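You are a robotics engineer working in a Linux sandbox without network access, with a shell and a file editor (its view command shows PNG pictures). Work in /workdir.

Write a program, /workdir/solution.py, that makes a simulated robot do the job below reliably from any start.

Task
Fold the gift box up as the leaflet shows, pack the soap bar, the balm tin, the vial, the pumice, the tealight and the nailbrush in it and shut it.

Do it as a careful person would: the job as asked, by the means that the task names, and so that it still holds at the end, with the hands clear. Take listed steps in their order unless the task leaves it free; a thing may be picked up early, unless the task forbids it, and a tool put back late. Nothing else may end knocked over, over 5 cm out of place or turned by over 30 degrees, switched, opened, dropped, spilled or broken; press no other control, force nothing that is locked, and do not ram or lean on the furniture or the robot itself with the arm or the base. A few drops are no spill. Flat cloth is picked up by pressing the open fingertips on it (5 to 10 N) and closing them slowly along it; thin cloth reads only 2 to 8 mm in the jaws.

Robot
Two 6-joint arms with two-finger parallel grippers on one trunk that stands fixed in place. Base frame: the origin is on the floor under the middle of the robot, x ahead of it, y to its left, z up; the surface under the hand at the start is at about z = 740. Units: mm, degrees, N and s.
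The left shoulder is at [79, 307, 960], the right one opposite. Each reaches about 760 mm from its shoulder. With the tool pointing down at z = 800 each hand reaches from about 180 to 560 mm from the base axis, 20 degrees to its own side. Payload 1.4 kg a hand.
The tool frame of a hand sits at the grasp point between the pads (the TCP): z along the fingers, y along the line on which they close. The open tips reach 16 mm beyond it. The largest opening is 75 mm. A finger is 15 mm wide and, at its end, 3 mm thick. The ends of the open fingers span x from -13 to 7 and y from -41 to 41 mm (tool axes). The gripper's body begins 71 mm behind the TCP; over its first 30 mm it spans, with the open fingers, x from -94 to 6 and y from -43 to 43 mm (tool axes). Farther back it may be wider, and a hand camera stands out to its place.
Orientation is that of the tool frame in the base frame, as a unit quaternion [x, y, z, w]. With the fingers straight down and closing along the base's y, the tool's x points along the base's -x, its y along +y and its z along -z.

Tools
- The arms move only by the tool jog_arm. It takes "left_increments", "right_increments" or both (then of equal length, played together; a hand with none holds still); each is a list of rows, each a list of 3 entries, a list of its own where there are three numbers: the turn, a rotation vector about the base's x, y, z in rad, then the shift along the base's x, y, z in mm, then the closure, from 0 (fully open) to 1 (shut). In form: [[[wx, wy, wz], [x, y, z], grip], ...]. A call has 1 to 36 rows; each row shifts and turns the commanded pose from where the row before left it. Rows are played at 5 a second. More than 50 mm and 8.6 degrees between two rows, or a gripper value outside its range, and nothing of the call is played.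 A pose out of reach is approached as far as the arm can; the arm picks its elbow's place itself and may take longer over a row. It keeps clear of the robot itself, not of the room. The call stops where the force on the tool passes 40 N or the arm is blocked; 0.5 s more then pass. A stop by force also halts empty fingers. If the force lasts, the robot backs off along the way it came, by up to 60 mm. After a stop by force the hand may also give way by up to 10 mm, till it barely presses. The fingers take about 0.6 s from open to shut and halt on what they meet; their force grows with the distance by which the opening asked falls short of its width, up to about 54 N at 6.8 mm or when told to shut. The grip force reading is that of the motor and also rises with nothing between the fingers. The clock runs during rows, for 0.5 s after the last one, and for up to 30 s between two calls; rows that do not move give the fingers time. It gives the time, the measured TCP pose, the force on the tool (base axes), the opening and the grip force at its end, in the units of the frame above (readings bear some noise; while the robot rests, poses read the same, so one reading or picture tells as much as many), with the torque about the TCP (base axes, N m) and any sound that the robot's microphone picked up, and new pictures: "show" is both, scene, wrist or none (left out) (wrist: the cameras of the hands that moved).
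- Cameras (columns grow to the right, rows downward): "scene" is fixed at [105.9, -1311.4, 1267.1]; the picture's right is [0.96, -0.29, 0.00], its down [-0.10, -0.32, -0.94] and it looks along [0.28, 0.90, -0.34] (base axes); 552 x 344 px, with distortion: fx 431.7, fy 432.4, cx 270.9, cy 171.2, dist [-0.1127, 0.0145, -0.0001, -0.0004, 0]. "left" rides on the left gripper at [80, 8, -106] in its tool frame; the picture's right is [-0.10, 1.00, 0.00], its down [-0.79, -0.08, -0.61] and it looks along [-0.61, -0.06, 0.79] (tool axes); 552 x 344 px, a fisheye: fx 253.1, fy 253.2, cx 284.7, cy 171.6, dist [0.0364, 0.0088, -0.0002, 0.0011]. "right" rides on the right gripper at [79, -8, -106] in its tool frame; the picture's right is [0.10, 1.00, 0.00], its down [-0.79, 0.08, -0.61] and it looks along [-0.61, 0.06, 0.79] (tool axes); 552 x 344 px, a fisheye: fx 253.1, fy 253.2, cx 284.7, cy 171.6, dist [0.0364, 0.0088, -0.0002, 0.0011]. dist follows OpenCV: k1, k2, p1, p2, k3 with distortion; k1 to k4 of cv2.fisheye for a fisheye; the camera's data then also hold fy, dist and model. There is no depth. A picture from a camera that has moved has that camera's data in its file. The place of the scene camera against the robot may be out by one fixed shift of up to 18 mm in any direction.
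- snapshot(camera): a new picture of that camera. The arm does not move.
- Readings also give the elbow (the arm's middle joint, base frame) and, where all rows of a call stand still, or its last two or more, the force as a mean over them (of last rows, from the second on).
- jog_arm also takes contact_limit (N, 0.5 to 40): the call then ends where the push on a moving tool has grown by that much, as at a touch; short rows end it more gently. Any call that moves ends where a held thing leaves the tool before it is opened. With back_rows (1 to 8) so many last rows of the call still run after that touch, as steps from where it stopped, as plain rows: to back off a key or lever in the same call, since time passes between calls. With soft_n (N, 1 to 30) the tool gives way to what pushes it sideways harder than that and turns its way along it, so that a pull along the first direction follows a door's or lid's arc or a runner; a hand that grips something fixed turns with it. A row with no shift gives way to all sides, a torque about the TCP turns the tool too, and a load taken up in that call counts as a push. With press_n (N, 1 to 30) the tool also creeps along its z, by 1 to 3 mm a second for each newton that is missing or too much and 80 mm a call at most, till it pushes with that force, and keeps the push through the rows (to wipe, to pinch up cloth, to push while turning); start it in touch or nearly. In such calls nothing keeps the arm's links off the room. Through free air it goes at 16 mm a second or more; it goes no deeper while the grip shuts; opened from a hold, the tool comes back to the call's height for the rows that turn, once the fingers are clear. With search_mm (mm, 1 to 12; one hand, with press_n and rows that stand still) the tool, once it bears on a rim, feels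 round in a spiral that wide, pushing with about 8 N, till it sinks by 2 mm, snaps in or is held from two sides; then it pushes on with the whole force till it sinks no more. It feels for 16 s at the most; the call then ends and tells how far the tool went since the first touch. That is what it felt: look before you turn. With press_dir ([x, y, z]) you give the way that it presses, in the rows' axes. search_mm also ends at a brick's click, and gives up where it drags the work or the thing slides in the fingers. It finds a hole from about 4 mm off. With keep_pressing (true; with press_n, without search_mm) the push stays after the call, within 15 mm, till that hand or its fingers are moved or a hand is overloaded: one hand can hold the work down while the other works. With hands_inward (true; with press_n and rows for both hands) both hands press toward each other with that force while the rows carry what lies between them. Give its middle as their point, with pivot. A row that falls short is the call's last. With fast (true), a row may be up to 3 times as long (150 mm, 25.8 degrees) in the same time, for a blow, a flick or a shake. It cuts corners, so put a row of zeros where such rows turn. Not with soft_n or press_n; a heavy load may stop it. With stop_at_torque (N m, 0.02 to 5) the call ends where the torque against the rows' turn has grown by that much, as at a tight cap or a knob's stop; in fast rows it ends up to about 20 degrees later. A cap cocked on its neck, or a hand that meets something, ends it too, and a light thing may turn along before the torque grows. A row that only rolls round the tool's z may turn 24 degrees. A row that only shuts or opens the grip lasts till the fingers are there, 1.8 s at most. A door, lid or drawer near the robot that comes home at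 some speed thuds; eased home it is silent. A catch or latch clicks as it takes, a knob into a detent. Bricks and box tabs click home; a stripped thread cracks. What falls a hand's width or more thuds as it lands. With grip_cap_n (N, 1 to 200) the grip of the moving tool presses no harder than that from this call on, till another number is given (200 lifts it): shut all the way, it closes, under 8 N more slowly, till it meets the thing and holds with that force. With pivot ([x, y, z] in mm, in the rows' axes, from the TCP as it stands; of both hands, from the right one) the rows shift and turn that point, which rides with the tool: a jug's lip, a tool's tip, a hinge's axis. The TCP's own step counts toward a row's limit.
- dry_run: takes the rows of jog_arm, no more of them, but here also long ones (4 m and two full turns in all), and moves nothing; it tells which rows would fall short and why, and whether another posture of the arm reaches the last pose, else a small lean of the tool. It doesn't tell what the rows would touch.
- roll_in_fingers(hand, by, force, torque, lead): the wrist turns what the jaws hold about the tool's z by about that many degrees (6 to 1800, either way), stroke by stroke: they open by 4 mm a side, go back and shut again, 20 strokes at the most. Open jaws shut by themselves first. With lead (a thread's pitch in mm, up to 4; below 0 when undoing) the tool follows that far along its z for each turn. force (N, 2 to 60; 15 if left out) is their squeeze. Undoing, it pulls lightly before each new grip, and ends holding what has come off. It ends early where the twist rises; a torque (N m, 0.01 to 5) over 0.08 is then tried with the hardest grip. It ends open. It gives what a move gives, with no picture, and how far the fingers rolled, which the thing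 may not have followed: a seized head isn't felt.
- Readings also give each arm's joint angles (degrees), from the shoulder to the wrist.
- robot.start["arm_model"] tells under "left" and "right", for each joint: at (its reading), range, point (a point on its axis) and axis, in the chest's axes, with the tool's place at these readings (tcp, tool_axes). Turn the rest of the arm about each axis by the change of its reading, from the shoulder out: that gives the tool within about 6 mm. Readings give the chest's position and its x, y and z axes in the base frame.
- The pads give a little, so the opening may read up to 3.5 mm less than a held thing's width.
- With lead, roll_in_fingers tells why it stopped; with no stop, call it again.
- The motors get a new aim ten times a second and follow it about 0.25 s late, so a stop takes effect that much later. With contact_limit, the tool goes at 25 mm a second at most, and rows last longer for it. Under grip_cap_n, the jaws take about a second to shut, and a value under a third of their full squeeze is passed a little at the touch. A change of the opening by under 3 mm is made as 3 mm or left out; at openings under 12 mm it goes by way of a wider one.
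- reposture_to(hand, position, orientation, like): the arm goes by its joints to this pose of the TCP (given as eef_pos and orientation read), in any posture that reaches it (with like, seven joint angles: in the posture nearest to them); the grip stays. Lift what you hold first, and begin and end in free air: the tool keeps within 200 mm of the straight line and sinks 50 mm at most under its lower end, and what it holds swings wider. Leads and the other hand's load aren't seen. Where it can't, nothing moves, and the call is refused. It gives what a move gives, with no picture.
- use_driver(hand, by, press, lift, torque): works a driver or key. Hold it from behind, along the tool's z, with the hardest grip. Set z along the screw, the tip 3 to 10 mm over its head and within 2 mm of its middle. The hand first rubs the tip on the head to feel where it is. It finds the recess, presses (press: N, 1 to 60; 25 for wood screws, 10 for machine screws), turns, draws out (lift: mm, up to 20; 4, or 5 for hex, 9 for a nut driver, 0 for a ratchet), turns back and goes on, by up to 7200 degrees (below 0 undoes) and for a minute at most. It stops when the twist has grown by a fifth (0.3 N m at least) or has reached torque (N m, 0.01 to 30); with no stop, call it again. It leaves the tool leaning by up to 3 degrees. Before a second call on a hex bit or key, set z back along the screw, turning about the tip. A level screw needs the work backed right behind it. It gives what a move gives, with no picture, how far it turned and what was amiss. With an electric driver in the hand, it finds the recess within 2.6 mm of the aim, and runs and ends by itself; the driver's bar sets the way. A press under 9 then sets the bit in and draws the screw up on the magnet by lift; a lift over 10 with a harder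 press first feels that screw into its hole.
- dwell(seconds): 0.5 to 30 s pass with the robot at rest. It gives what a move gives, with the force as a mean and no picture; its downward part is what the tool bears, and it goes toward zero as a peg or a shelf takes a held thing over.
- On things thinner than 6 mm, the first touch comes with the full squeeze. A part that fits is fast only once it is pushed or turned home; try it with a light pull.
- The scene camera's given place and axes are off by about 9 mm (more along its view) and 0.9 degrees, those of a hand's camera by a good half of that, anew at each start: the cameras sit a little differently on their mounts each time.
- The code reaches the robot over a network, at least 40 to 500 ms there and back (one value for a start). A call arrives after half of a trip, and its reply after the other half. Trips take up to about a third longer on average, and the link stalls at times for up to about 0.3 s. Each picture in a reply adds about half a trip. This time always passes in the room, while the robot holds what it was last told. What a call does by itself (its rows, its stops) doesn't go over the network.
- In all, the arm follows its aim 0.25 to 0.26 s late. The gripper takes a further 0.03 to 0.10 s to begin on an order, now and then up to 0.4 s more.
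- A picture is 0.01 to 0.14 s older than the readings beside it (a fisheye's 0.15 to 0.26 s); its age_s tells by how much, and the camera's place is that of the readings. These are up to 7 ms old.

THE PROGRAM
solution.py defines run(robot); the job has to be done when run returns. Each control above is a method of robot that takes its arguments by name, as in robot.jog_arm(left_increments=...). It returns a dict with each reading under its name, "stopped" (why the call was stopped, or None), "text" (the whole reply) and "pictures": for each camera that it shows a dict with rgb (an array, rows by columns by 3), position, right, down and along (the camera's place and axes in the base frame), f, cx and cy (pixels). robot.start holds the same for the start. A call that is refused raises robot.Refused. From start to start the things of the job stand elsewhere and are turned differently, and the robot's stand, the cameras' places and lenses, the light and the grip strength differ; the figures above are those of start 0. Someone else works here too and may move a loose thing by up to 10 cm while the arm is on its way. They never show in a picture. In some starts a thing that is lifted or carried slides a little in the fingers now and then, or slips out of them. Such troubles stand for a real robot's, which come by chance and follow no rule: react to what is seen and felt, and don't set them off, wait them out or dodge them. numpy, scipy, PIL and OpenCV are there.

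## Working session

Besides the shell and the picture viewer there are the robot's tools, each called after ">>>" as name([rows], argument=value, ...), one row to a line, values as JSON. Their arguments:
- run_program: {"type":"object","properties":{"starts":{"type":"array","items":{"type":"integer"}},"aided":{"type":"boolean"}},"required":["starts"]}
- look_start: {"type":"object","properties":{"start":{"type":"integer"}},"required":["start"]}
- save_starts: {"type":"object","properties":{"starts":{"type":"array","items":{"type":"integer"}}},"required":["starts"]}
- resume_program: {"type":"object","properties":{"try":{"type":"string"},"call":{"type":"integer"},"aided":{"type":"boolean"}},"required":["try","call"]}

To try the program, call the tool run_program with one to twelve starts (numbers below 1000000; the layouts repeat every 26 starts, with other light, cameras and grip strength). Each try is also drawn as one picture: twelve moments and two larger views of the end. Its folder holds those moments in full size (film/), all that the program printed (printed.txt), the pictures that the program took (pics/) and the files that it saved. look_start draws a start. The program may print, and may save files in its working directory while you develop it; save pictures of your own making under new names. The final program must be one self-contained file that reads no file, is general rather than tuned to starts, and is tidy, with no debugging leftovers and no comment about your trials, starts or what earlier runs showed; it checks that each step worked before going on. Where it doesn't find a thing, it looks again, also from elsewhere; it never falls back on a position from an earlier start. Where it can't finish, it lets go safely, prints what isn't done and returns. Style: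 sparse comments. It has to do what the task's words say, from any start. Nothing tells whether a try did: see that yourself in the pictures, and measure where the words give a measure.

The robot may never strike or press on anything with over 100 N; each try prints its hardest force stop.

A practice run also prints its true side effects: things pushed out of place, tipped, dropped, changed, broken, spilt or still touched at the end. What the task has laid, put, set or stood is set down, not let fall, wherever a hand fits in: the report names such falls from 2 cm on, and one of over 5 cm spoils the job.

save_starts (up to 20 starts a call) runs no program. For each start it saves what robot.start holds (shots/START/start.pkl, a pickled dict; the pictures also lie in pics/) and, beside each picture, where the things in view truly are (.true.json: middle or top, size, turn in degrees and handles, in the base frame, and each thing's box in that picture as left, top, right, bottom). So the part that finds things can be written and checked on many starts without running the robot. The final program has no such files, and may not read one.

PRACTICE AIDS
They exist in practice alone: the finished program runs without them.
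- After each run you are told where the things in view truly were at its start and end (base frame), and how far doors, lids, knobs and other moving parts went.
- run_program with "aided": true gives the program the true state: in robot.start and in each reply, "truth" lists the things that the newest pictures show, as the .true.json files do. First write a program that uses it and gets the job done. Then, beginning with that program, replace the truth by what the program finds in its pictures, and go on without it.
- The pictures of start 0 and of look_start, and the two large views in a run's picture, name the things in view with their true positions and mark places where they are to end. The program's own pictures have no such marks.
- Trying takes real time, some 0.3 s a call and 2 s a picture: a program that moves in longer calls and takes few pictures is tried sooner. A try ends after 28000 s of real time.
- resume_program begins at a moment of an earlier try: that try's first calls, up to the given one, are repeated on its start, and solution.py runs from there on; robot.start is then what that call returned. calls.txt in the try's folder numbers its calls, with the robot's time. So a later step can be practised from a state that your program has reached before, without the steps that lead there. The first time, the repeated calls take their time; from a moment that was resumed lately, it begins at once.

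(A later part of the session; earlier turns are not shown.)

View /workdir/tmp/m.png

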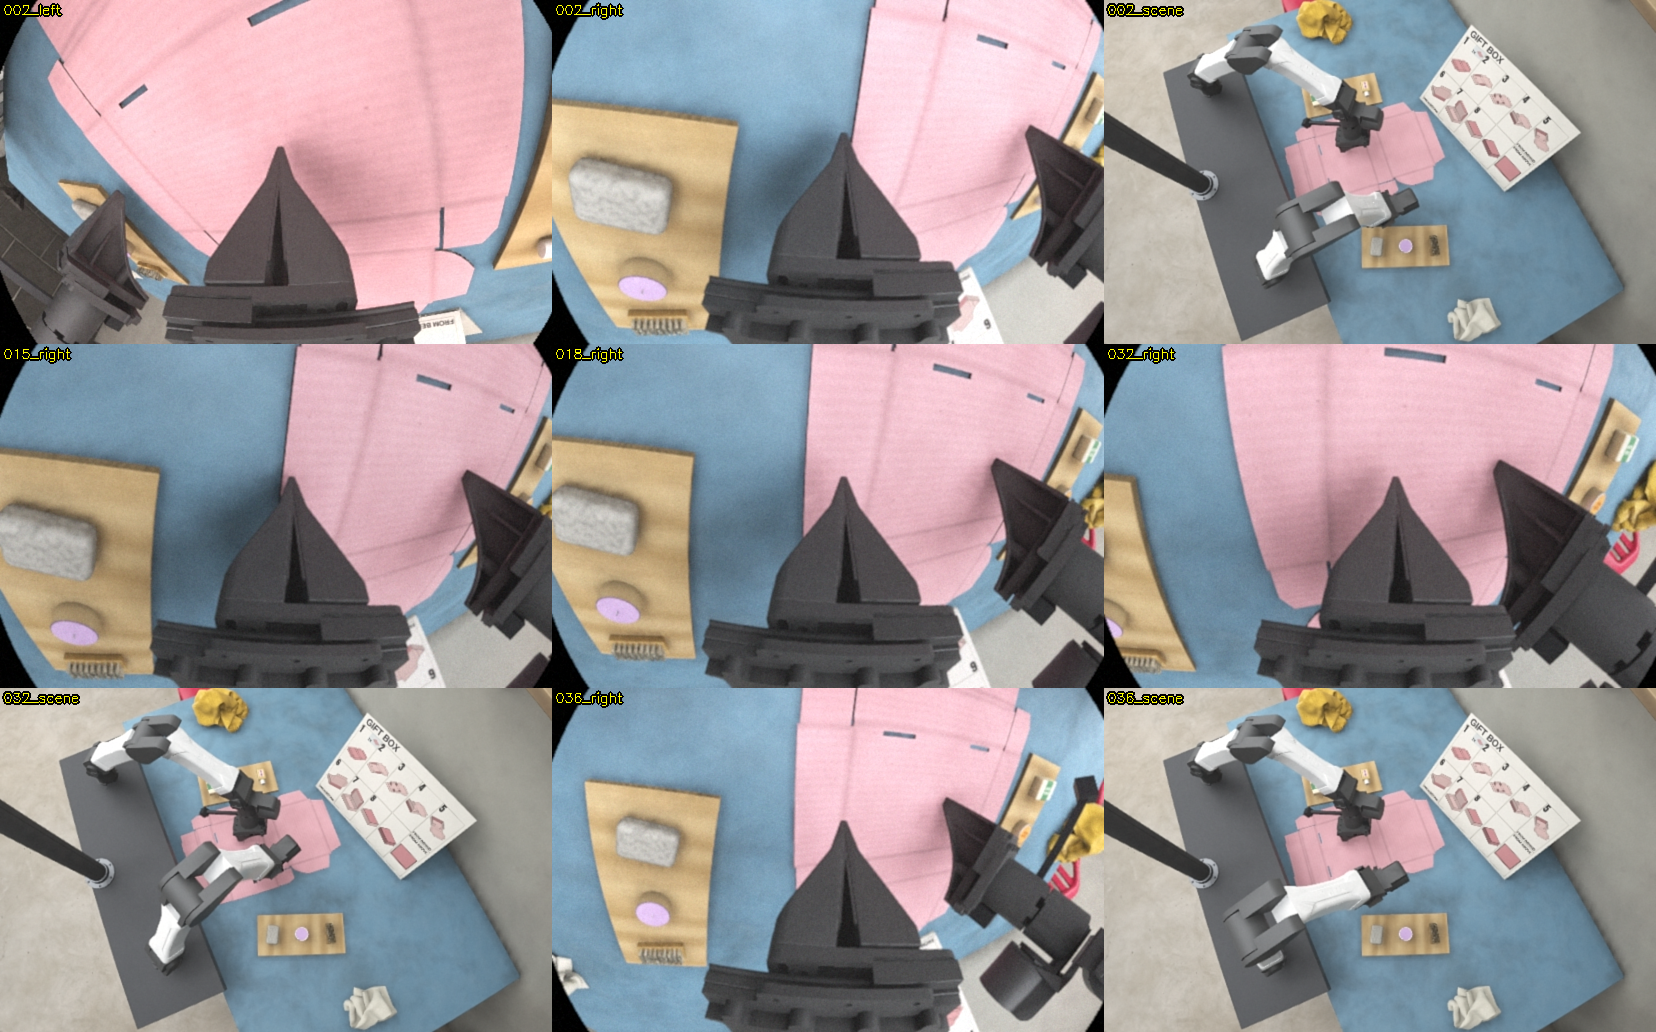

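```bash
cd /workdir; ls -la . src dev runs; wc -l src/* dev/*.py
```

```text
.:
total 68
drwxr-xr-x  9 agent agent  4096 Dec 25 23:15 .
drwxr-xr-x 22 root  root   4096 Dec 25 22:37 ..
drwxr-xr-x  3 agent agent  4096 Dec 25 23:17 dev
drwxr-xr-x  2 agent agent  4096 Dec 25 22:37 pics
drwxr-xr-x  9 agent agent  4096 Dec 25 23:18 runs
drwxr-xr-x 28 agent agent  4096 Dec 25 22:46 shots
-rw-r--r--  1 agent agent 30782 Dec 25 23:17 solution.py
drwxr-xr-x  2 agent agent  4096 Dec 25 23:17 src
drwxr-xr-x  3 agent agent  4096 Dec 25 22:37 start0
drwxr-xr-x  2 agent agent  4096 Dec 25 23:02 tmp

dev:
total 128
drwxr-xr-x 3 agent agent  4096 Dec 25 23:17 .
drwxr-xr-x 9 agent agent  4096 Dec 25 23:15 ..
drwxr-xr-x 2 agent agent  4096 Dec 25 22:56 __pycache__
-rw-r--r-- 1 agent agent   339 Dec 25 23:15 build.py
-rw-r--r-- 1 agent agent 15382 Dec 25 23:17 cal1.pkl
-rw-r--r-- 1 agent agent  2177 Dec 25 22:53 cam.py
-rw-r--r-- 1 agent agent  3443 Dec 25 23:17 devtools.py
-rw-r--r-- 1 agent agent  1773 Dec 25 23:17 e1.py
-rw-r--r-- 1 agent agent  3300 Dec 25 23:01 flatfit.py
-rw-r--r-- 1 agent agent  1763 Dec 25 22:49 kin.py
-rw-r--r-- 1 agent agent 25562 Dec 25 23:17 lib.py
-rw-r--r-- 1 agent agent   678 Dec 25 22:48 mont.py
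-rw-r--r-- 1 agent agent  2306 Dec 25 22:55 rig.py
-rw-r--r-- 1 agent agent  1021 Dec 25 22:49 t1.py
-rw-r--r-- 1 agent agent   844 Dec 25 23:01 t2.py
-rw-r--r-- 1 agent agent  2780 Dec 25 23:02 t3.py
-rw-r--r-- 1 agent agent  2285 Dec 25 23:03 t4.py
-rw-r--r-- 1 agent agent  1249 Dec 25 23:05 t5.py
-rw-r--r-- 1 agent agent  1148 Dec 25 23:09 t6.py
-rw-r--r-- 1 agent agent  3121 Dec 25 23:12 t7.py
-rw-r--r-- 1 agent agent  2631 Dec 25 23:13 t8.py
-rw-r--r-- 1 agent agent   947 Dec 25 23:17 t9.py
-rw-r--r-- 1 agent agent   512 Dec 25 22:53 truth.py

runs:
total 36
drwxr-xr-x 9 agent agent 4096 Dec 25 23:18 .
drwxr-xr-x 9 agent agent 4096 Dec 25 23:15 ..
drwxr-xr-x 4 agent agent 4096 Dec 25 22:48 003_start0
drwxr-xr-x 4 agent agent 4096 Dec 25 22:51 004_start16
drwxr-xr-x 4 agent agent 4096 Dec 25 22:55 005_start0
drwxr-xr-x 4 agent agent 4096 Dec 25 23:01 006_start1
drwxr-xr-x 4 agent agent 4096 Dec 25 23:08 007_start1
drwxr-xr-x 4 agent agent 4096 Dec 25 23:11 008_start1
drwxr-xr-x 4 agent agent 4096 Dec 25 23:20 009_start1

src:
total 44
drwxr-xr-x 2 agent agent 4096 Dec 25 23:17 .
drwxr-xr-x 9 agent agent 4096 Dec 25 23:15 ..
-rw-r--r-- 1 agent agent 3172 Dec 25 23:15 a_geom.py
-rw-r--r-- 1 agent agent 4732 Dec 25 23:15 b_arm.py
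-rw-r--r-- 1 agent agent 2900 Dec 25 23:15 c_box.py
-rw-r--r-- 1 agent agent 7873 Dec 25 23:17 d_see.py
-rw-r--r-- 1 agent agent 6371 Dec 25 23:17 e_cell.py
-rw-r--r-- 1 agent agent  514 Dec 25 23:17 f_moves.py
  116 src/a_geom.py
   92 src/b_arm.py
   64 src/c_box.py
  180 src/d_see.py
  142 src/e_cell.py
   15 src/f_moves.py
    7 dev/build.py
   44 dev/cam.py
   67 dev/devtools.py
   25 dev/e1.py
   65 dev/flatfit.py
   45 dev/kin.py
  609 dev/lib.py
   13 dev/mont.py
   52 dev/rig.py
   20 dev/t1.py
   17 dev/t2.py
   50 dev/t3.py
   41 dev/t4.py
   26 dev/t5.py
   22 dev/t6.py
   56 dev/t7.py
   41 dev/t8.py
   15 dev/t9.py
   16 dev/truth.py
 1840 total
```

```bash
cd /workdir; cat src/a_geom.py src/b_arm.py src/c_box.py
```

```text
import cv2
import numpy as np
from scipy import ndimage
from scipy.spatial.transform import Rotation

# ---------------------------------------------------------------- geometry

TABLE = 740.0
DOWN = np.diag([-1.0, 1.0, -1.0])
HANDS = ("left", "right")


class Trouble(Exception):
    """A step that could not be done."""


def vec(*a):
    return np.array(a, float)


def unit(v):
    return v / (np.linalg.norm(v, axis=-1, keepdims=True) + 1e-12)


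def skew(a):
    return np.array([[0, -a[2], a[1]], [a[2], 0, -a[0]], [-a[1], a[0], 0]])


def turn(axis, deg):
    k, t = skew(axis), np.radians(deg)
    return np.eye(3) + np.sin(t) * k + (1 - np.cos(t)) * k @ k


def spin(v):
    """Rotation matrix of a rotation vector in degrees."""
    n = np.linalg.norm(v)
    return turn(v / n, n) if n > 1e-9 else np.eye(3)


def spin_of(R):
    return np.degrees(Rotation.from_matrix(R).as_rotvec())


def rx(deg):
    return turn((1, 0, 0), deg)


def ry(deg):
    return turn((0, 1, 0), deg)


def rz(deg):
    return turn((0, 0, 1), deg)


def sin(deg):
    return np.sin(np.radians(deg))


def cos(deg):
    return np.cos(np.radians(deg))


def heading(v):
    return np.degrees(np.arctan2(v[1], v[0]))


def wrap(deg, period=360):
    return (deg + period / 2) % period - period / 2


def slopes(f, x, step=1e-3):
    y = f(x)
    return np.array([(f(x + step * e) - y) / step for e in np.eye(len(x))]).T


def sample(img, uv):
    return ndimage.map_coordinates(img, [uv[..., 1], uv[..., 0]], order=1, mode="nearest")


class Picture:
    """One picture with its lens; points are given in the camera's axes."""

    def __init__(self, data):
        self.rgb = np.asarray(data["rgb"]).astype(np.float32)
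        self.fisheye = data.get("model") == "fisheye"
        self.k = np.asarray(data.get("dist", np.zeros(5)), float)
        self.f = vec(data["f"], data.get("fy", data["f"]))
        self.c = vec(data["cx"], data["cy"])
        self.place = np.array(data["position"], float)
        self.axes = Rotation.from_matrix(np.array([data["right"], data["down"], data["along"]]).T).as_matrix()
        self.size = vec(*self.rgb.shape[1::-1])

    def stretch(self, t):
        k = self.k
        if self.fisheye:
            return 1 + t ** 2 * (k[0] + t ** 2 * (k[1] + t ** 2 * (k[2] + t ** 2 * k[3])))
        return 1 + t ** 2 * (k[0] + t ** 2 * k[1])

    def pixels(self, X):
        r = np.hypot(X[..., 0], X[..., 1]) + 1e-9
        t = np.arctan2(r, X[..., 2]) if self.fisheye else np.minimum(r / np.maximum(X[..., 2], 1e-3), 1.5)
        return X[..., :2] * (t * self.stretch(t) / r)[..., None] * self.f + self.c

    def rays(self, uv):
        xy = (np.asarray(uv, float) - self.c) / self.f
        r = np.linalg.norm(xy, axis=-1, keepdims=True) + 1e-9
        t = r
        for _ in range(12):
            t = r / self.stretch(t)
        t = t if self.fisheye else np.arctan(t)
        return np.concatenate([xy / r * np.sin(t), np.cos(t)], axis=-1)

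    def holds(self, uv, rim=4):
        inside = np.all((uv > rim) & (uv < self.size - 1 - rim), axis=-1)
        return inside & (np.linalg.norm(uv - self.c, axis=-1) < 285 - rim) if self.fisheye else inside


# ---------------------------------------------------------------- arms

WORK = vec(380, 0, TABLE)
# What differs between an arm's readings and its true pose: joint zeros, sag of the wrist,
# turn and shift of its foot, turn and shift of its camera.
ARM_SPREAD = np.r_[0.5, 1.2, 1.2, 3.5, 1.5, 3.0, 0.1, 0.2, [0.9] * 3, [9.0] * 3, [0.4] * 3, [6.0] * 3]
BACKLASH = vec(0.1, 0, 0, 0, 0.07, 0.04)
FRICTION = vec(0.15, 0.3, 0.25, 0.25, 0.28, 0.2)


class Arm:
    def __init__(self, name, start):
        model, chest = start["arm_model"][name], np.array(start["chest position"])
        self.name, self.side = name, 1 if name == "left" else -1
        self.used = [i for i, a in enumerate(model["axis"]) if np.linalg.norm(a) > 0.5]
        self.zero = np.array(model["at"])[self.used]
        self.low, self.high = np.array(model["range"])[self.used].T
        self.points = np.array(model["point"])[self.used] + chest
        self.axes = unit(np.array(model["axis"])[self.used])
        self.p0 = np.array(start[name + "_eef_pos"], float)
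        self.R0 = Rotation.from_matrix(np.array(model["tool_axes"]).T).as_matrix()
        self.cross = [(skew(a), skew(a) @ skew(a)) for a in self.axes]
        along = unit(vec(-0.6093, -0.0596 * self.side, 0.7907))
        right = unit(np.cross(np.cross(along, vec(-0.0975 * self.side, 0.9952, 0)), along))
        self.mount = vec(79.7, 7.8 * self.side, -106.5), np.array([right, np.cross(along, right), along]).T
        self.errors = np.zeros(len(ARM_SPREAD))
        self.q, self.trend = self.zero.copy(), np.zeros(6)
        self.aim, self.goal, self.trim = self.q.copy(), self.q.copy(), np.zeros(6)
        self.sent = self.chain(self.q)[:2]
        self.grip, self.width = 0.0, 75.0

    def chain(self, q):
        """Tool pose, joint points and joint axes as the readings have them."""
        R, t, points, axes = np.eye(3), np.zeros(3), np.zeros((6, 3)), np.zeros((6, 3))
        angles = np.radians(q - self.zero)
        for j, (k, kk) in enumerate(self.cross):
            points[j], axes[j] = R @ self.points[j] + t, R @ self.axes[j]
            R = R @ (np.eye(3) + np.sin(angles[j]) * k + (1 - np.cos(angles[j])) * kk)
            t = points[j] - R @ self.points[j]
        return R @ self.p0 + t, R @ self.R0, points, axes

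    def true_chain(self, q, errors=None):
        e = self.errors if errors is None else errors
        p, R, points, axes = self.chain(q)
        lever = p + R @ (-40, 0, -100) - points[3:5]
        load = 0.011 * (lever[:, 0] * axes[3:5, 1] - lever[:, 1] * axes[3:5, 0])
        q = q + e[:6]
        q[3:5] += (0.2 + e[6:8]) * load
        p, R, points, axes = self.chain(q)
        Q = spin(e[8:11])
        shift = WORK - Q @ WORK + e[11:14]
        return Q @ p + shift, Q @ R, points @ Q.T + shift, axes @ Q.T

    def pose(self, errors=None):
        return self.true_chain(self.q - BACKLASH * self.trend, errors)[:2]

    def camera_on_tool(self, e):
        return self.mount[0] + e[3:], spin(e[:3]) @ self.mount[1]

    def camera(self, errors=None):
        e = self.errors if errors is None else errors
        (p, R), (mp, mR) = self.pose(e), self.camera_on_tool(e[14:])
        return p + R @ mp, R @ mR

    def solve(self, p, R, q=None, chain=None):
        """Joint angles for a true pose and their least distance from a limit (below 0: no reach)."""
        if q is None:
            out = heading(p - self.points[0])
            roll = wrap(heading(-R[:, 0]) - out)
            q = vec(out * self.axes[0][2], 30, 95, 35, 90, 0)
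            q[5] = np.clip(roll * np.sign(self.chain(q)[3][5, 2]), -110, 110)
        for _ in range(30):
            pp, RR, points, axes = (chain or self.true_chain)(q)
            miss = np.r_[p - pp, 3.5 * spin_of(R @ RR.T)]
            if miss @ miss < 0.01:
                room = np.minimum(q - self.low, self.high - q)
                return q, min(room.min(), q[2] - 24, 60 - abs(q[4] - 90))
            J = np.vstack([np.radians(np.cross(axes, pp - points)).T, 3.5 * axes.T])
            step = J.T @ np.linalg.solve(J @ J.T + 0.01 * np.eye(6), miss)
            q = q + step * min(1, 25 / np.abs(step).max())
        return q, -100.0

    def read(self, reply):
        q = np.array(reply[self.name + "_joint angles"], float)[self.used]
        p, _, points, axes = self.chain(q)
        J = np.radians(np.cross(axes, p - points)).T
        q = q + J.T @ np.linalg.solve(J @ J.T + 25 * np.eye(3), np.array(reply[self.name + "_eef_pos"]) - p)
        self.trend = np.clip(self.trend + (q - self.q) / 0.15, -1, 1)
        self.q, self.width = q, reply[self.name + "_grip_width"]
        self.force = np.array(reply.get(self.name + "_mean force", reply[self.name + "_contact_force"]), float)


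# ---------------------------------------------------------------- the box
# Box frame: origin on the table under the middle of the floor, u toward the lid, v to the left.

CARD = 3.0


def mirrored(half):
    return half + [(u, -v) for u, v in half[::-1]]


def make_panels():
    """name: (parent, point on the crease, axis that folds it up, outline when flat)."""
    panels = {
        "floor": (None, (0, 0), (1, 0), mirrored([(-76.6, 106.4), (76.6, 106.4)])),
        "front": ("floor", (-76.6, 0), (0, 1), mirrored([(-125.7, 108.3), (-76.6, 108.3)])),
        "top": ("front", (-125.7, 0), (0, 1), mirrored([(-132.4, 104), (-125.7, 104)])),
        "inner": ("top", (-132.4, 0), (0, 1), mirrored(
            [(-180.5, 41), (-183.4, 43), (-183.4, 74), (-180.5, 76), (-180.5, 101.2), (-132.4, 104)])),
        "back": ("floor", (76.6, 0), (0, -1), mirrored([(76.6, 106.4), (126, 106.4)])),
        "lid": ("back", (126, 0), (0, -1), mirrored([(126, 101.7), (269.5, 101.7)])),
        "flap": ("lid", (269.5, 0), (0, -1), mirrored([(269.5, 97.2), (310.7, 85)])),
    }
    for s, tag in ((1, "L"), (-1, "R")):
        for name, parent, point, axis, outline in (
            ("side", "floor", (0, 106.4), (s, 0), [(-73.2, 106.4), (-73.2, 155.8), (73.2, 155.8), (73.2, 106.4)]),
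            ("fear", "side" + tag, (-73.2, 0), (0, 1),
             [(-133.6, 109.7), (-133.6, 144), (-113.7, 153.9), (-73.2, 153.9), (-73.2, 109.7)]),
            ("bear", "side" + tag, (73.2, 0), (0, -1),
             [(73.2, 109.7), (73.2, 153.8), (111, 153.8), (131, 143.7), (131, 109.7)]),
            ("wing", "lid", (0, 101.7), (s, 0),
             [(133.5, 101.7), (134.3, 107.4), (140.4, 118.7), (152.1, 128.6), (165.7, 136.7), (179, 142.9),
              (247.8, 142.9), (263.6, 101.7)]),
        ):
            panels[name + tag] = (parent, (point[0], s * point[1]), axis, [(u, s * v) for u, v in outline][::s])
    return {n: (p, vec(*pt, CARD / 2), vec(*ax, 0), np.array(o, float)) for n, (p, pt, ax, o) in panels.items()}


PANELS = make_panels()
CREASES = list(PANELS)[1:]


def fold_frames(angles):
    """For each panel the (R, t) that takes its flat place to its folded one."""
    frames = {"floor": (np.eye(3), np.zeros(3))}
    for name in CREASES:
        parent, point, axis, _ = PANELS[name]
        (R, t), Q = frames[parent], turn(axis, angles[name])
        frames[name] = R @ Q, t + R @ (point - Q @ point)
    return frames


def on_panel(angles, name, u, v, w=CARD / 2):
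    R, t = fold_frames(angles)[name]
    return R @ vec(u, v, w) + t


def in_outline(outline, uv, grow=0.0):
    """Whether points lie in the convex hull of an outline, grown by so much."""
    hull = cv2.convexHull(outline.astype(np.float32))[:, 0].astype(float)
    along = unit(np.roll(hull, -1, 0) - hull)
    out = np.c_[along[:, 1], -along[:, 0]]
    return (uv @ out.T - (hull * out).sum(1)).max(-1) < grow
```

```bash
cd /workdir; cat src/d_see.py src/e_cell.py src/f_moves.py
```

```text
# ---------------------------------------------------------------- seeing the box


def make_rim():
    """Points along the card's cut edges: panel, flat place, outward direction."""
    rim = []
    for name, (_, _, _, outline) in PANELS.items():
        others = [o for n, (_, _, _, o) in PANELS.items() if n != name]
        centre = outline.mean(0)
        for a, b in zip(outline, np.roll(outline, -1, 0)):
            length = np.linalg.norm(b - a)
            if length < 8:
                continue
            out = vec(a[1] - b[1], b[0] - a[0]) / length
            out *= np.sign(out @ (a - centre))
            for t in np.linspace(3 / length, 1 - 3 / length, max(2, int(length / 5))):
                p = a + t * (b - a)
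                joined = any(in_outline(o, p + 0.5 * out) for o in others)
                rim.append((list(PANELS).index(name), *p, *out, joined))
    return np.array(rim)


RIM = make_rim()


def hits(frames, eye, rays):
    """Distance along each ray to each panel (inf where it passes)."""
    far = np.full((len(PANELS), len(rays)), np.inf)
    for k, (name, (_, _, _, outline)) in enumerate(PANELS.items()):
        R, t = frames[name]
        o, d = (eye - t) @ R, rays @ R
        s = (CARD / 2 - o[2]) / np.where(np.abs(d[:, 2]) < 1e-6, 1e-6, d[:, 2])
        ok = (s > 0) & in_outline(outline, o[:2] + s[:, None] * d[:, :2], 0.5)
        far[k, ok] = s[ok]
    return far


def tints(rgb):
    level = rgb.mean(-1) + 20
    r, g, b = np.moveaxis(rgb, -1, 0)
    return (r - g) / level, (b - g) / level


def is_card(rgb):
    red, blue = tints(rgb)
    return (red > 0.012) & (blue > -0.3 * red - 0.035) & (blue < red + 0.03) & (rgb.max(-1) > 105)


def is_table(rgb):
    red, blue = tints(rgb)
    return (blue - red > 0.13) & (red < -0.04) & (rgb.max(-1) > 60)


def best_step(profile, allowed, s):
    """Where along each profile the allowed fall is steepest, and how steep."""
    fall = profile[:, 4:-8] - profile[:, 8:-4]
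    j = np.where(allowed, fall, 0).argmax(1)
    i, k = np.arange(len(j)), np.clip(j, 1, fall.shape[1] - 2)
    a, b, c = fall[i, k - 1], fall[i, k], fall[i, k + 1]
    part = np.clip(0.5 * (a - c) / np.minimum(a - 2 * b + c, -1e-6), -1, 1)
    return s[6:-6][k] + 0.5 * part, np.where(allowed[i, j] & (j == k), b, 0)


def rim_points(frames, chosen, face=0.0):
    R = np.array([frames[n][0] for n in PANELS])[chosen[:, 0].astype(int)]
    t = np.array([frames[n][1] for n in PANELS])[chosen[:, 0].astype(int)]
    flat = np.c_[chosen[:, 1:3], CARD / 2 + face + np.zeros(len(chosen))]
    return np.einsum("nij,nj->ni", R, flat) + t, R


def find_rim(pic, eye, axes, angles, reach):
    """Match the box's outline against the table; eye and axes are the camera's, in the box frame."""
    frames = fold_frames(angles)
    P, R = rim_points(frames, RIM)
    out = np.einsum("nij,nj->ni", R[:, :, :2], RIM[:, 3:5])
    along = np.cross(R[:, :, 2], out)
    away = unit(np.cross(along, P - eye))
    away *= np.sign((away * out).sum(1) + 1e-9)[:, None]
    face = CARD / 2 * np.sign((away * R[:, :, 2]).sum(1))
    P = P + face[:, None] * R[:, :, 2]
    dist = np.linalg.norm(P - eye, axis=1)
    uv = pic.pixels((P - eye) @ axes)
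    clear = np.isinf(hits(frames, eye, unit(P + away * (1 + 0.008 * dist[:, None]) - eye)).min(0))
    keep = clear & pic.holds(uv) & (((P - eye) @ axes)[:, 2] > 10)
    P, uv, along, away = P[keep], uv[keep], along[keep], away[keep]
    t = unit(pic.pixels((P + along - eye) @ axes) - uv)
    n = np.c_[-t[:, 1], t[:, 0]]
    n *= np.sign(((pic.pixels((P + away - eye) @ axes) - uv) * n).sum(1))[:, None]
    s = np.arange(-reach - 3, reach + 3.01, 0.5)
    line = uv[:, None] + s[:, None] * n[:, None]
    rgb = np.stack([sum(sample(pic.rgb[..., c], line + k * t[:, None]) for k in (-1, 1)) / 2 for c in range(3)], -1)
    allowed = is_card(rgb[:, :-12]) & is_table(rgb[:, 12:])
    shift, steep = best_step(rgb[..., 0] - 0.7 * rgb[..., 2], allowed, s)
    found = uv + shift[:, None] * n
    good = (steep > 8) & pic.holds(found)
    backed = is_card(rgb[:, 0]) | is_table(rgb[:, -1])
    return RIM[keep][good], face[keep][good], found[good], n[good], RIM[keep][backed, 0]


def fit_box(pic, eye, axes, cover, angles, loose):
    """Fit the camera's pose in the box frame (prior covariance cover) and the loose creases (name: spread)."""
    names = list(loose)
    prior = np.zeros((6 + len(names),) * 2)
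    prior[:6, :6] = np.linalg.inv(cover)
    prior[6:, 6:] = np.diag([loose[n] ** -2.0 for n in names])
    x, info = np.zeros(len(prior)), prior

    def state(x):
        return eye + x[3:6], spin(x[:3]) @ axes, {**angles, **{n: angles[n] + d for n, d in zip(names, x[6:])}}

    spread = np.sqrt(np.trace(cover[3:, 3:])) * pic.f[0] / np.linalg.norm(eye) + 5 * np.sqrt(np.trace(cover[:3, :3]))
    reach = float(np.clip(1.5 * spread + max([0, *loose.values()]), 6, 45))
    for reach in [round(reach * 0.6 ** k) for k in range(6) if reach * 0.6 ** k > 3.5] + [3, 3]:
        rim, face, found, n, tried = find_rim(pic, *state(x), reach)
        if len(rim) < 10:
            return None

        def miss(x):
            e, A, a = state(x)
            return ((pic.pixels((rim_points(fold_frames(a), rim, face)[0] - e) @ A) - found) * n).sum(1)

        J = slopes(miss, x)
        for _ in range(3):
            r = miss(x)
            w = 1 / (1 + (6 * r / reach) ** 2) / (reach / 3) ** 2
            info = J.T @ (w[:, None] * J) + prior
            x = x - np.linalg.solve(info, J.T @ (w * r) + prior @ x)
    close = np.abs(miss(x)) < 1.2
    after = np.linalg.inv(info)
    return dict(x=x[:6], cover=after[:6, :6], angles=state(x)[2], count=close.sum(), share=close.sum() / len(tried),
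                spread=dict(zip(names, np.sqrt(np.diag(after)[6:]))), state=state(x), found=found[close],
                seen={name: int((rim[close, 0] == k).sum()) for k, name in enumerate(PANELS)})


def make_finger_rim():
    """Outline of an open finger as its own camera sees it: place, direction, way out in the picture."""
    rim = []
    for s in (1, -1):
        for a, b, count, out in (((7, 40.6, 14), (7, 45.8, -14), 9, (s, 0)), ((7, 50.3, -24), (7, 63.1, -55), 8, (s, 0)),
                                 ((7, 38.4, 14.5), (7, 38.9, 14.5), 2, (0, -1)), ((3, 38.3, 16), (-6, 38.3, 16), 3, (-s, 0)),
                                 ((-11, 38.65, 13), (-40, 40.5, -17), 8, (-s, 0))):
            a, b = vec(*a) * (1, s, 1), vec(*b) * (1, s, 1)
            rim += [np.r_[a + t * (b - a), unit(b - a), out] for t in np.linspace(0, 1, count)]
    return np.array(rim)


FINGER_RIM = make_finger_rim()


def fit_fingers(pic, arm):
    """How the hand's camera sits, from the open fingers: (values, information) or None."""
    def pixels(x, P):
        p, R = arm.camera_on_tool(x)
        return pic.pixels((P - p) @ R)

    P, bright = FINGER_RIM[:, :3], pic.rgb.max(-1)
    x, prior = np.zeros(6), np.diag(ARM_SPREAD[14:] ** -2.0)
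    for reach in (16, 10, 6, 3, 3, 2):
        uv = pixels(x, P)
        t = unit(pixels(x, P + FINGER_RIM[:, 3:6]) - uv)
        n = np.c_[-t[:, 1], t[:, 0]]
        n *= np.sign((n * FINGER_RIM[:, 6:]).sum(1))[:, None]
        s = np.arange(-reach - 3, reach + 3.01, 0.5)
        v = sample(bright, uv[:, None] + s[:, None] * n[:, None])
        shift, steep = best_step(-v, (v[:, :-12] < 125) & (v[:, 12:] > v[:, :-12] + 35), s)
        good = steep > 15
        found = uv + shift[:, None] * n

        def miss(x):
            return ((pixels(x, P) - found) * n).sum(1)[good]

        J = slopes(miss, x)
        for _ in range(4):
            r = miss(x)
            w = 1 / (1 + (4 * r / reach) ** 2) / (reach / 3) ** 2
            info = J.T @ (w[:, None] * J)
            x = x - np.linalg.solve(info + prior, J.T @ (w * r) + prior @ x)
    return (x, info + prior) if (np.abs(miss(x)) < 1).sum() > 40 else None


# ---------------------------------------------------------------- robot and belief

ONE_VIEW = np.diag(np.r_[[0.15] * 3, [0.7] * 3] ** 2)


class Cell:
    """The two arms, and a Gaussian belief about their errors and the box's place."""

    def __init__(self, robot):
        self.robot, self.reply = robot, robot.start
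        self.arms = {h: Arm(h, robot.start) for h in HANDS}
        self.left, self.right = self.arms["left"], self.arms["right"]
        for arm in self.arms.values():
            arm.read(robot.start)
        self.box = vec(0, 0, 0)
        self.angles = dict.fromkeys(CREASES, 0.0)
        self.cover = np.diag(np.r_[ARM_SPREAD, ARM_SPREAD, 12, 12, 3] ** 2)
        self.sounds = []

    def other(self, arm):
        return self.right if arm is self.left else self.left

    def part(self, arm):
        return np.arange(len(ARM_SPREAD)) + (0 if arm is self.left else len(ARM_SPREAD))

    def to_world(self, p, R=np.eye(3)):
        B = rz(self.box[2])
        return B @ p + vec(*self.box[:2], TABLE), B @ R

    def to_box(self, p, R=np.eye(3), box=None):
        box = self.box if box is None else box
        B = rz(-box[2])
        return B @ (p - vec(*box[:2], TABLE)), B @ R

    def correct(self, index, H, cover, x, after):
        """Take in a fit that moved H @ state (prior covariance cover) by x and left the covariance after."""
        gain = self.cover[:, index] @ H.T @ np.linalg.inv(cover)
        step = gain @ x
        self.cover = self.cover - gain @ (cover - after) @ gain.T
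        for arm in self.arms.values():
            arm.errors = arm.errors + step[self.part(arm)]
        self.box = self.box + step[-3:]

    def learn_mount(self, arm, pic):
        fit = fit_fingers(pic, arm)
        if fit:
            index = self.part(arm)[14:]
            cover = self.cover[np.ix_(index, index)]
            H, noise = np.eye(6), np.linalg.inv(fit[1]) + np.diag([0.05] * 3 + [0.3] * 3) ** 2
            K = cover @ np.linalg.inv(cover + noise)
            self.correct(index, H, cover, K @ (fit[0] - arm.errors[14:]), cover - K @ cover)
        return fit is not None

    def may_have_moved(self, mm, deg):
        self.cover[-3:, -3:] += np.diag([mm, mm, deg]) ** 2

    def see_box(self, arm, pic, loose=None):
        """Update the belief from a hand picture; None if the box is not as expected."""
        index = np.r_[self.part(arm), -3, -2, -1]
        x0 = np.r_[arm.errors, self.box]
        eye, axes = self.to_box(*arm.camera())

        def view(x):
            e, A = self.to_box(*arm.camera(x[:-3]), x[-3:])
            return np.r_[spin_of(A @ axes.T), e - eye]

        H = slopes(view, x0)
        cover = H @ self.cover[np.ix_(index, index)] @ H.T + ONE_VIEW
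        fit = fit_box(pic, eye, axes, cover, self.angles, loose or {})
        self.last_fit = fit
        if not fit or fit["count"] < 30 or fit["share"] < 0.45 or fit["x"] @ np.linalg.solve(cover, fit["x"]) > 45:
            return None
        self.correct(index, H, cover, fit["x"], fit["cover"])
        self.angles = fit["angles"]
        return fit

    def take(self, reply):
        self.reply = reply
        for arm in self.arms.values():
            arm.read(reply)
            if reply["stopped"] or any(k.startswith(arm.name + " hand out of reach") for k in reply):
                arm.goal, arm.trim, arm.sent = arm.q.copy(), np.zeros(6), arm.chain(arm.q)[:2]
        return reply

    def play(self, tracks, rest=0, show=None, **options):
        """Play joint tracks {arm: [(q, grip), ...]} together, one entry a row."""
        count = max(len(t) for t in tracks.values()) + rest
        for first in range(0, count, 36):
            call = dict(options)
            for arm, track in tracks.items():
                rows = []
                for k in range(first, min(count, first + 36)):
                    q, arm.grip = track[min(k, len(track) - 1)] if track else (arm.goal, arm.grip)
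                    arm.trim = np.clip(arm.trim + q - arm.goal, np.minimum(arm.trim, -FRICTION), np.maximum(arm.trim, FRICTION))
                    arm.goal = q
                    p, R = arm.chain(q + arm.trim)[:2]
                    rows.append([np.radians(spin_of(R @ arm.sent[1].T)).tolist(), (p - arm.sent[0]).tolist(), float(arm.grip)])
                    arm.sent = p, R
                call[arm.name + "_increments"] = rows
            if show and first + 36 >= count:
                call["show"] = show
            reply = self.take(self.robot.jog_arm(**call))
            if reply["stopped"]:
                break
        return reply

    def sweep(self, arm, poses, step=30.0, grip=None, start=None):
        """Joint track along straight lines through true tool poses."""
        q = arm.goal if start is None else start
        p0, R0 = arm.true_chain(q)[:2]
        track = []
        for p, R in poses:
            w = spin_of(R @ R0.T)
            count = int(max(np.linalg.norm(p - p0) / step, np.linalg.norm(w) / min(7.0, step), 0.01)) + 1
            for t in np.arange(1, count + 1) / count:
                q, room = arm.solve(p0 + t * (p - p0), spin(t * w) @ R0, q)
                if room < 1:
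                    raise Trouble(f"the {arm.name} hand cannot reach {p.round()}")
                track.append((q, arm.grip if grip is None else grip))
            p0, R0 = p, R
        return track

    def swing(self, arm, q, grip=None, start=None):
        """Joint track straight from joint angles to joint angles."""
        q0 = arm.goal if start is None else start
        poses = [arm.chain(q0 + t * (q - q0))[:2] for t in np.linspace(0, 1, 7)]
        size = max(max(np.linalg.norm(b[0] - a[0]) / 40, np.linalg.norm(spin_of(b[1] @ a[1].T)) / 7.5)
                   for a, b in zip(poses, poses[1:]))
        count = int(6 * size) + 1
        return [(q0 + (q - q0) * k / count, arm.grip if grip is None else grip) for k in range(1, count + 1)]

    def settle(self, *arms, within=1.2):
        """Work off what the soft joints leave between goal and reading."""
        for _ in range(3):
            off = [a for a in arms if np.linalg.norm(a.chain(a.q)[0] - a.chain(a.goal)[0]) > within]
            if not off:
                break
            for arm in off:
                arm.trim = np.clip(arm.trim + 0.9 * (arm.goal - arm.q), -2, 2)
            self.play({arm: [] for arm in off}, rest=1)


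# ---------------------------------------------------------------- hand poses in the box frame

TIP = vec(-0.5, 0, 16)


def tool(yaw, lean_u=0.0, lean_v=0.0):
    """Tool axes: the fingers' slanted edge faces yaw, and the hand leans toward +u and +v by so many degrees."""
    return spin(vec(-lean_v, lean_u, 0)) @ rz(yaw) @ DOWN


def tip_drop(R, width=0.0):
    """How far the fingertips' lowest corner lies under the middle of their ends."""
    return 7.0 * abs(R[2, 0]) + (width / 2 + 2.5) * abs(R[2, 1])
```

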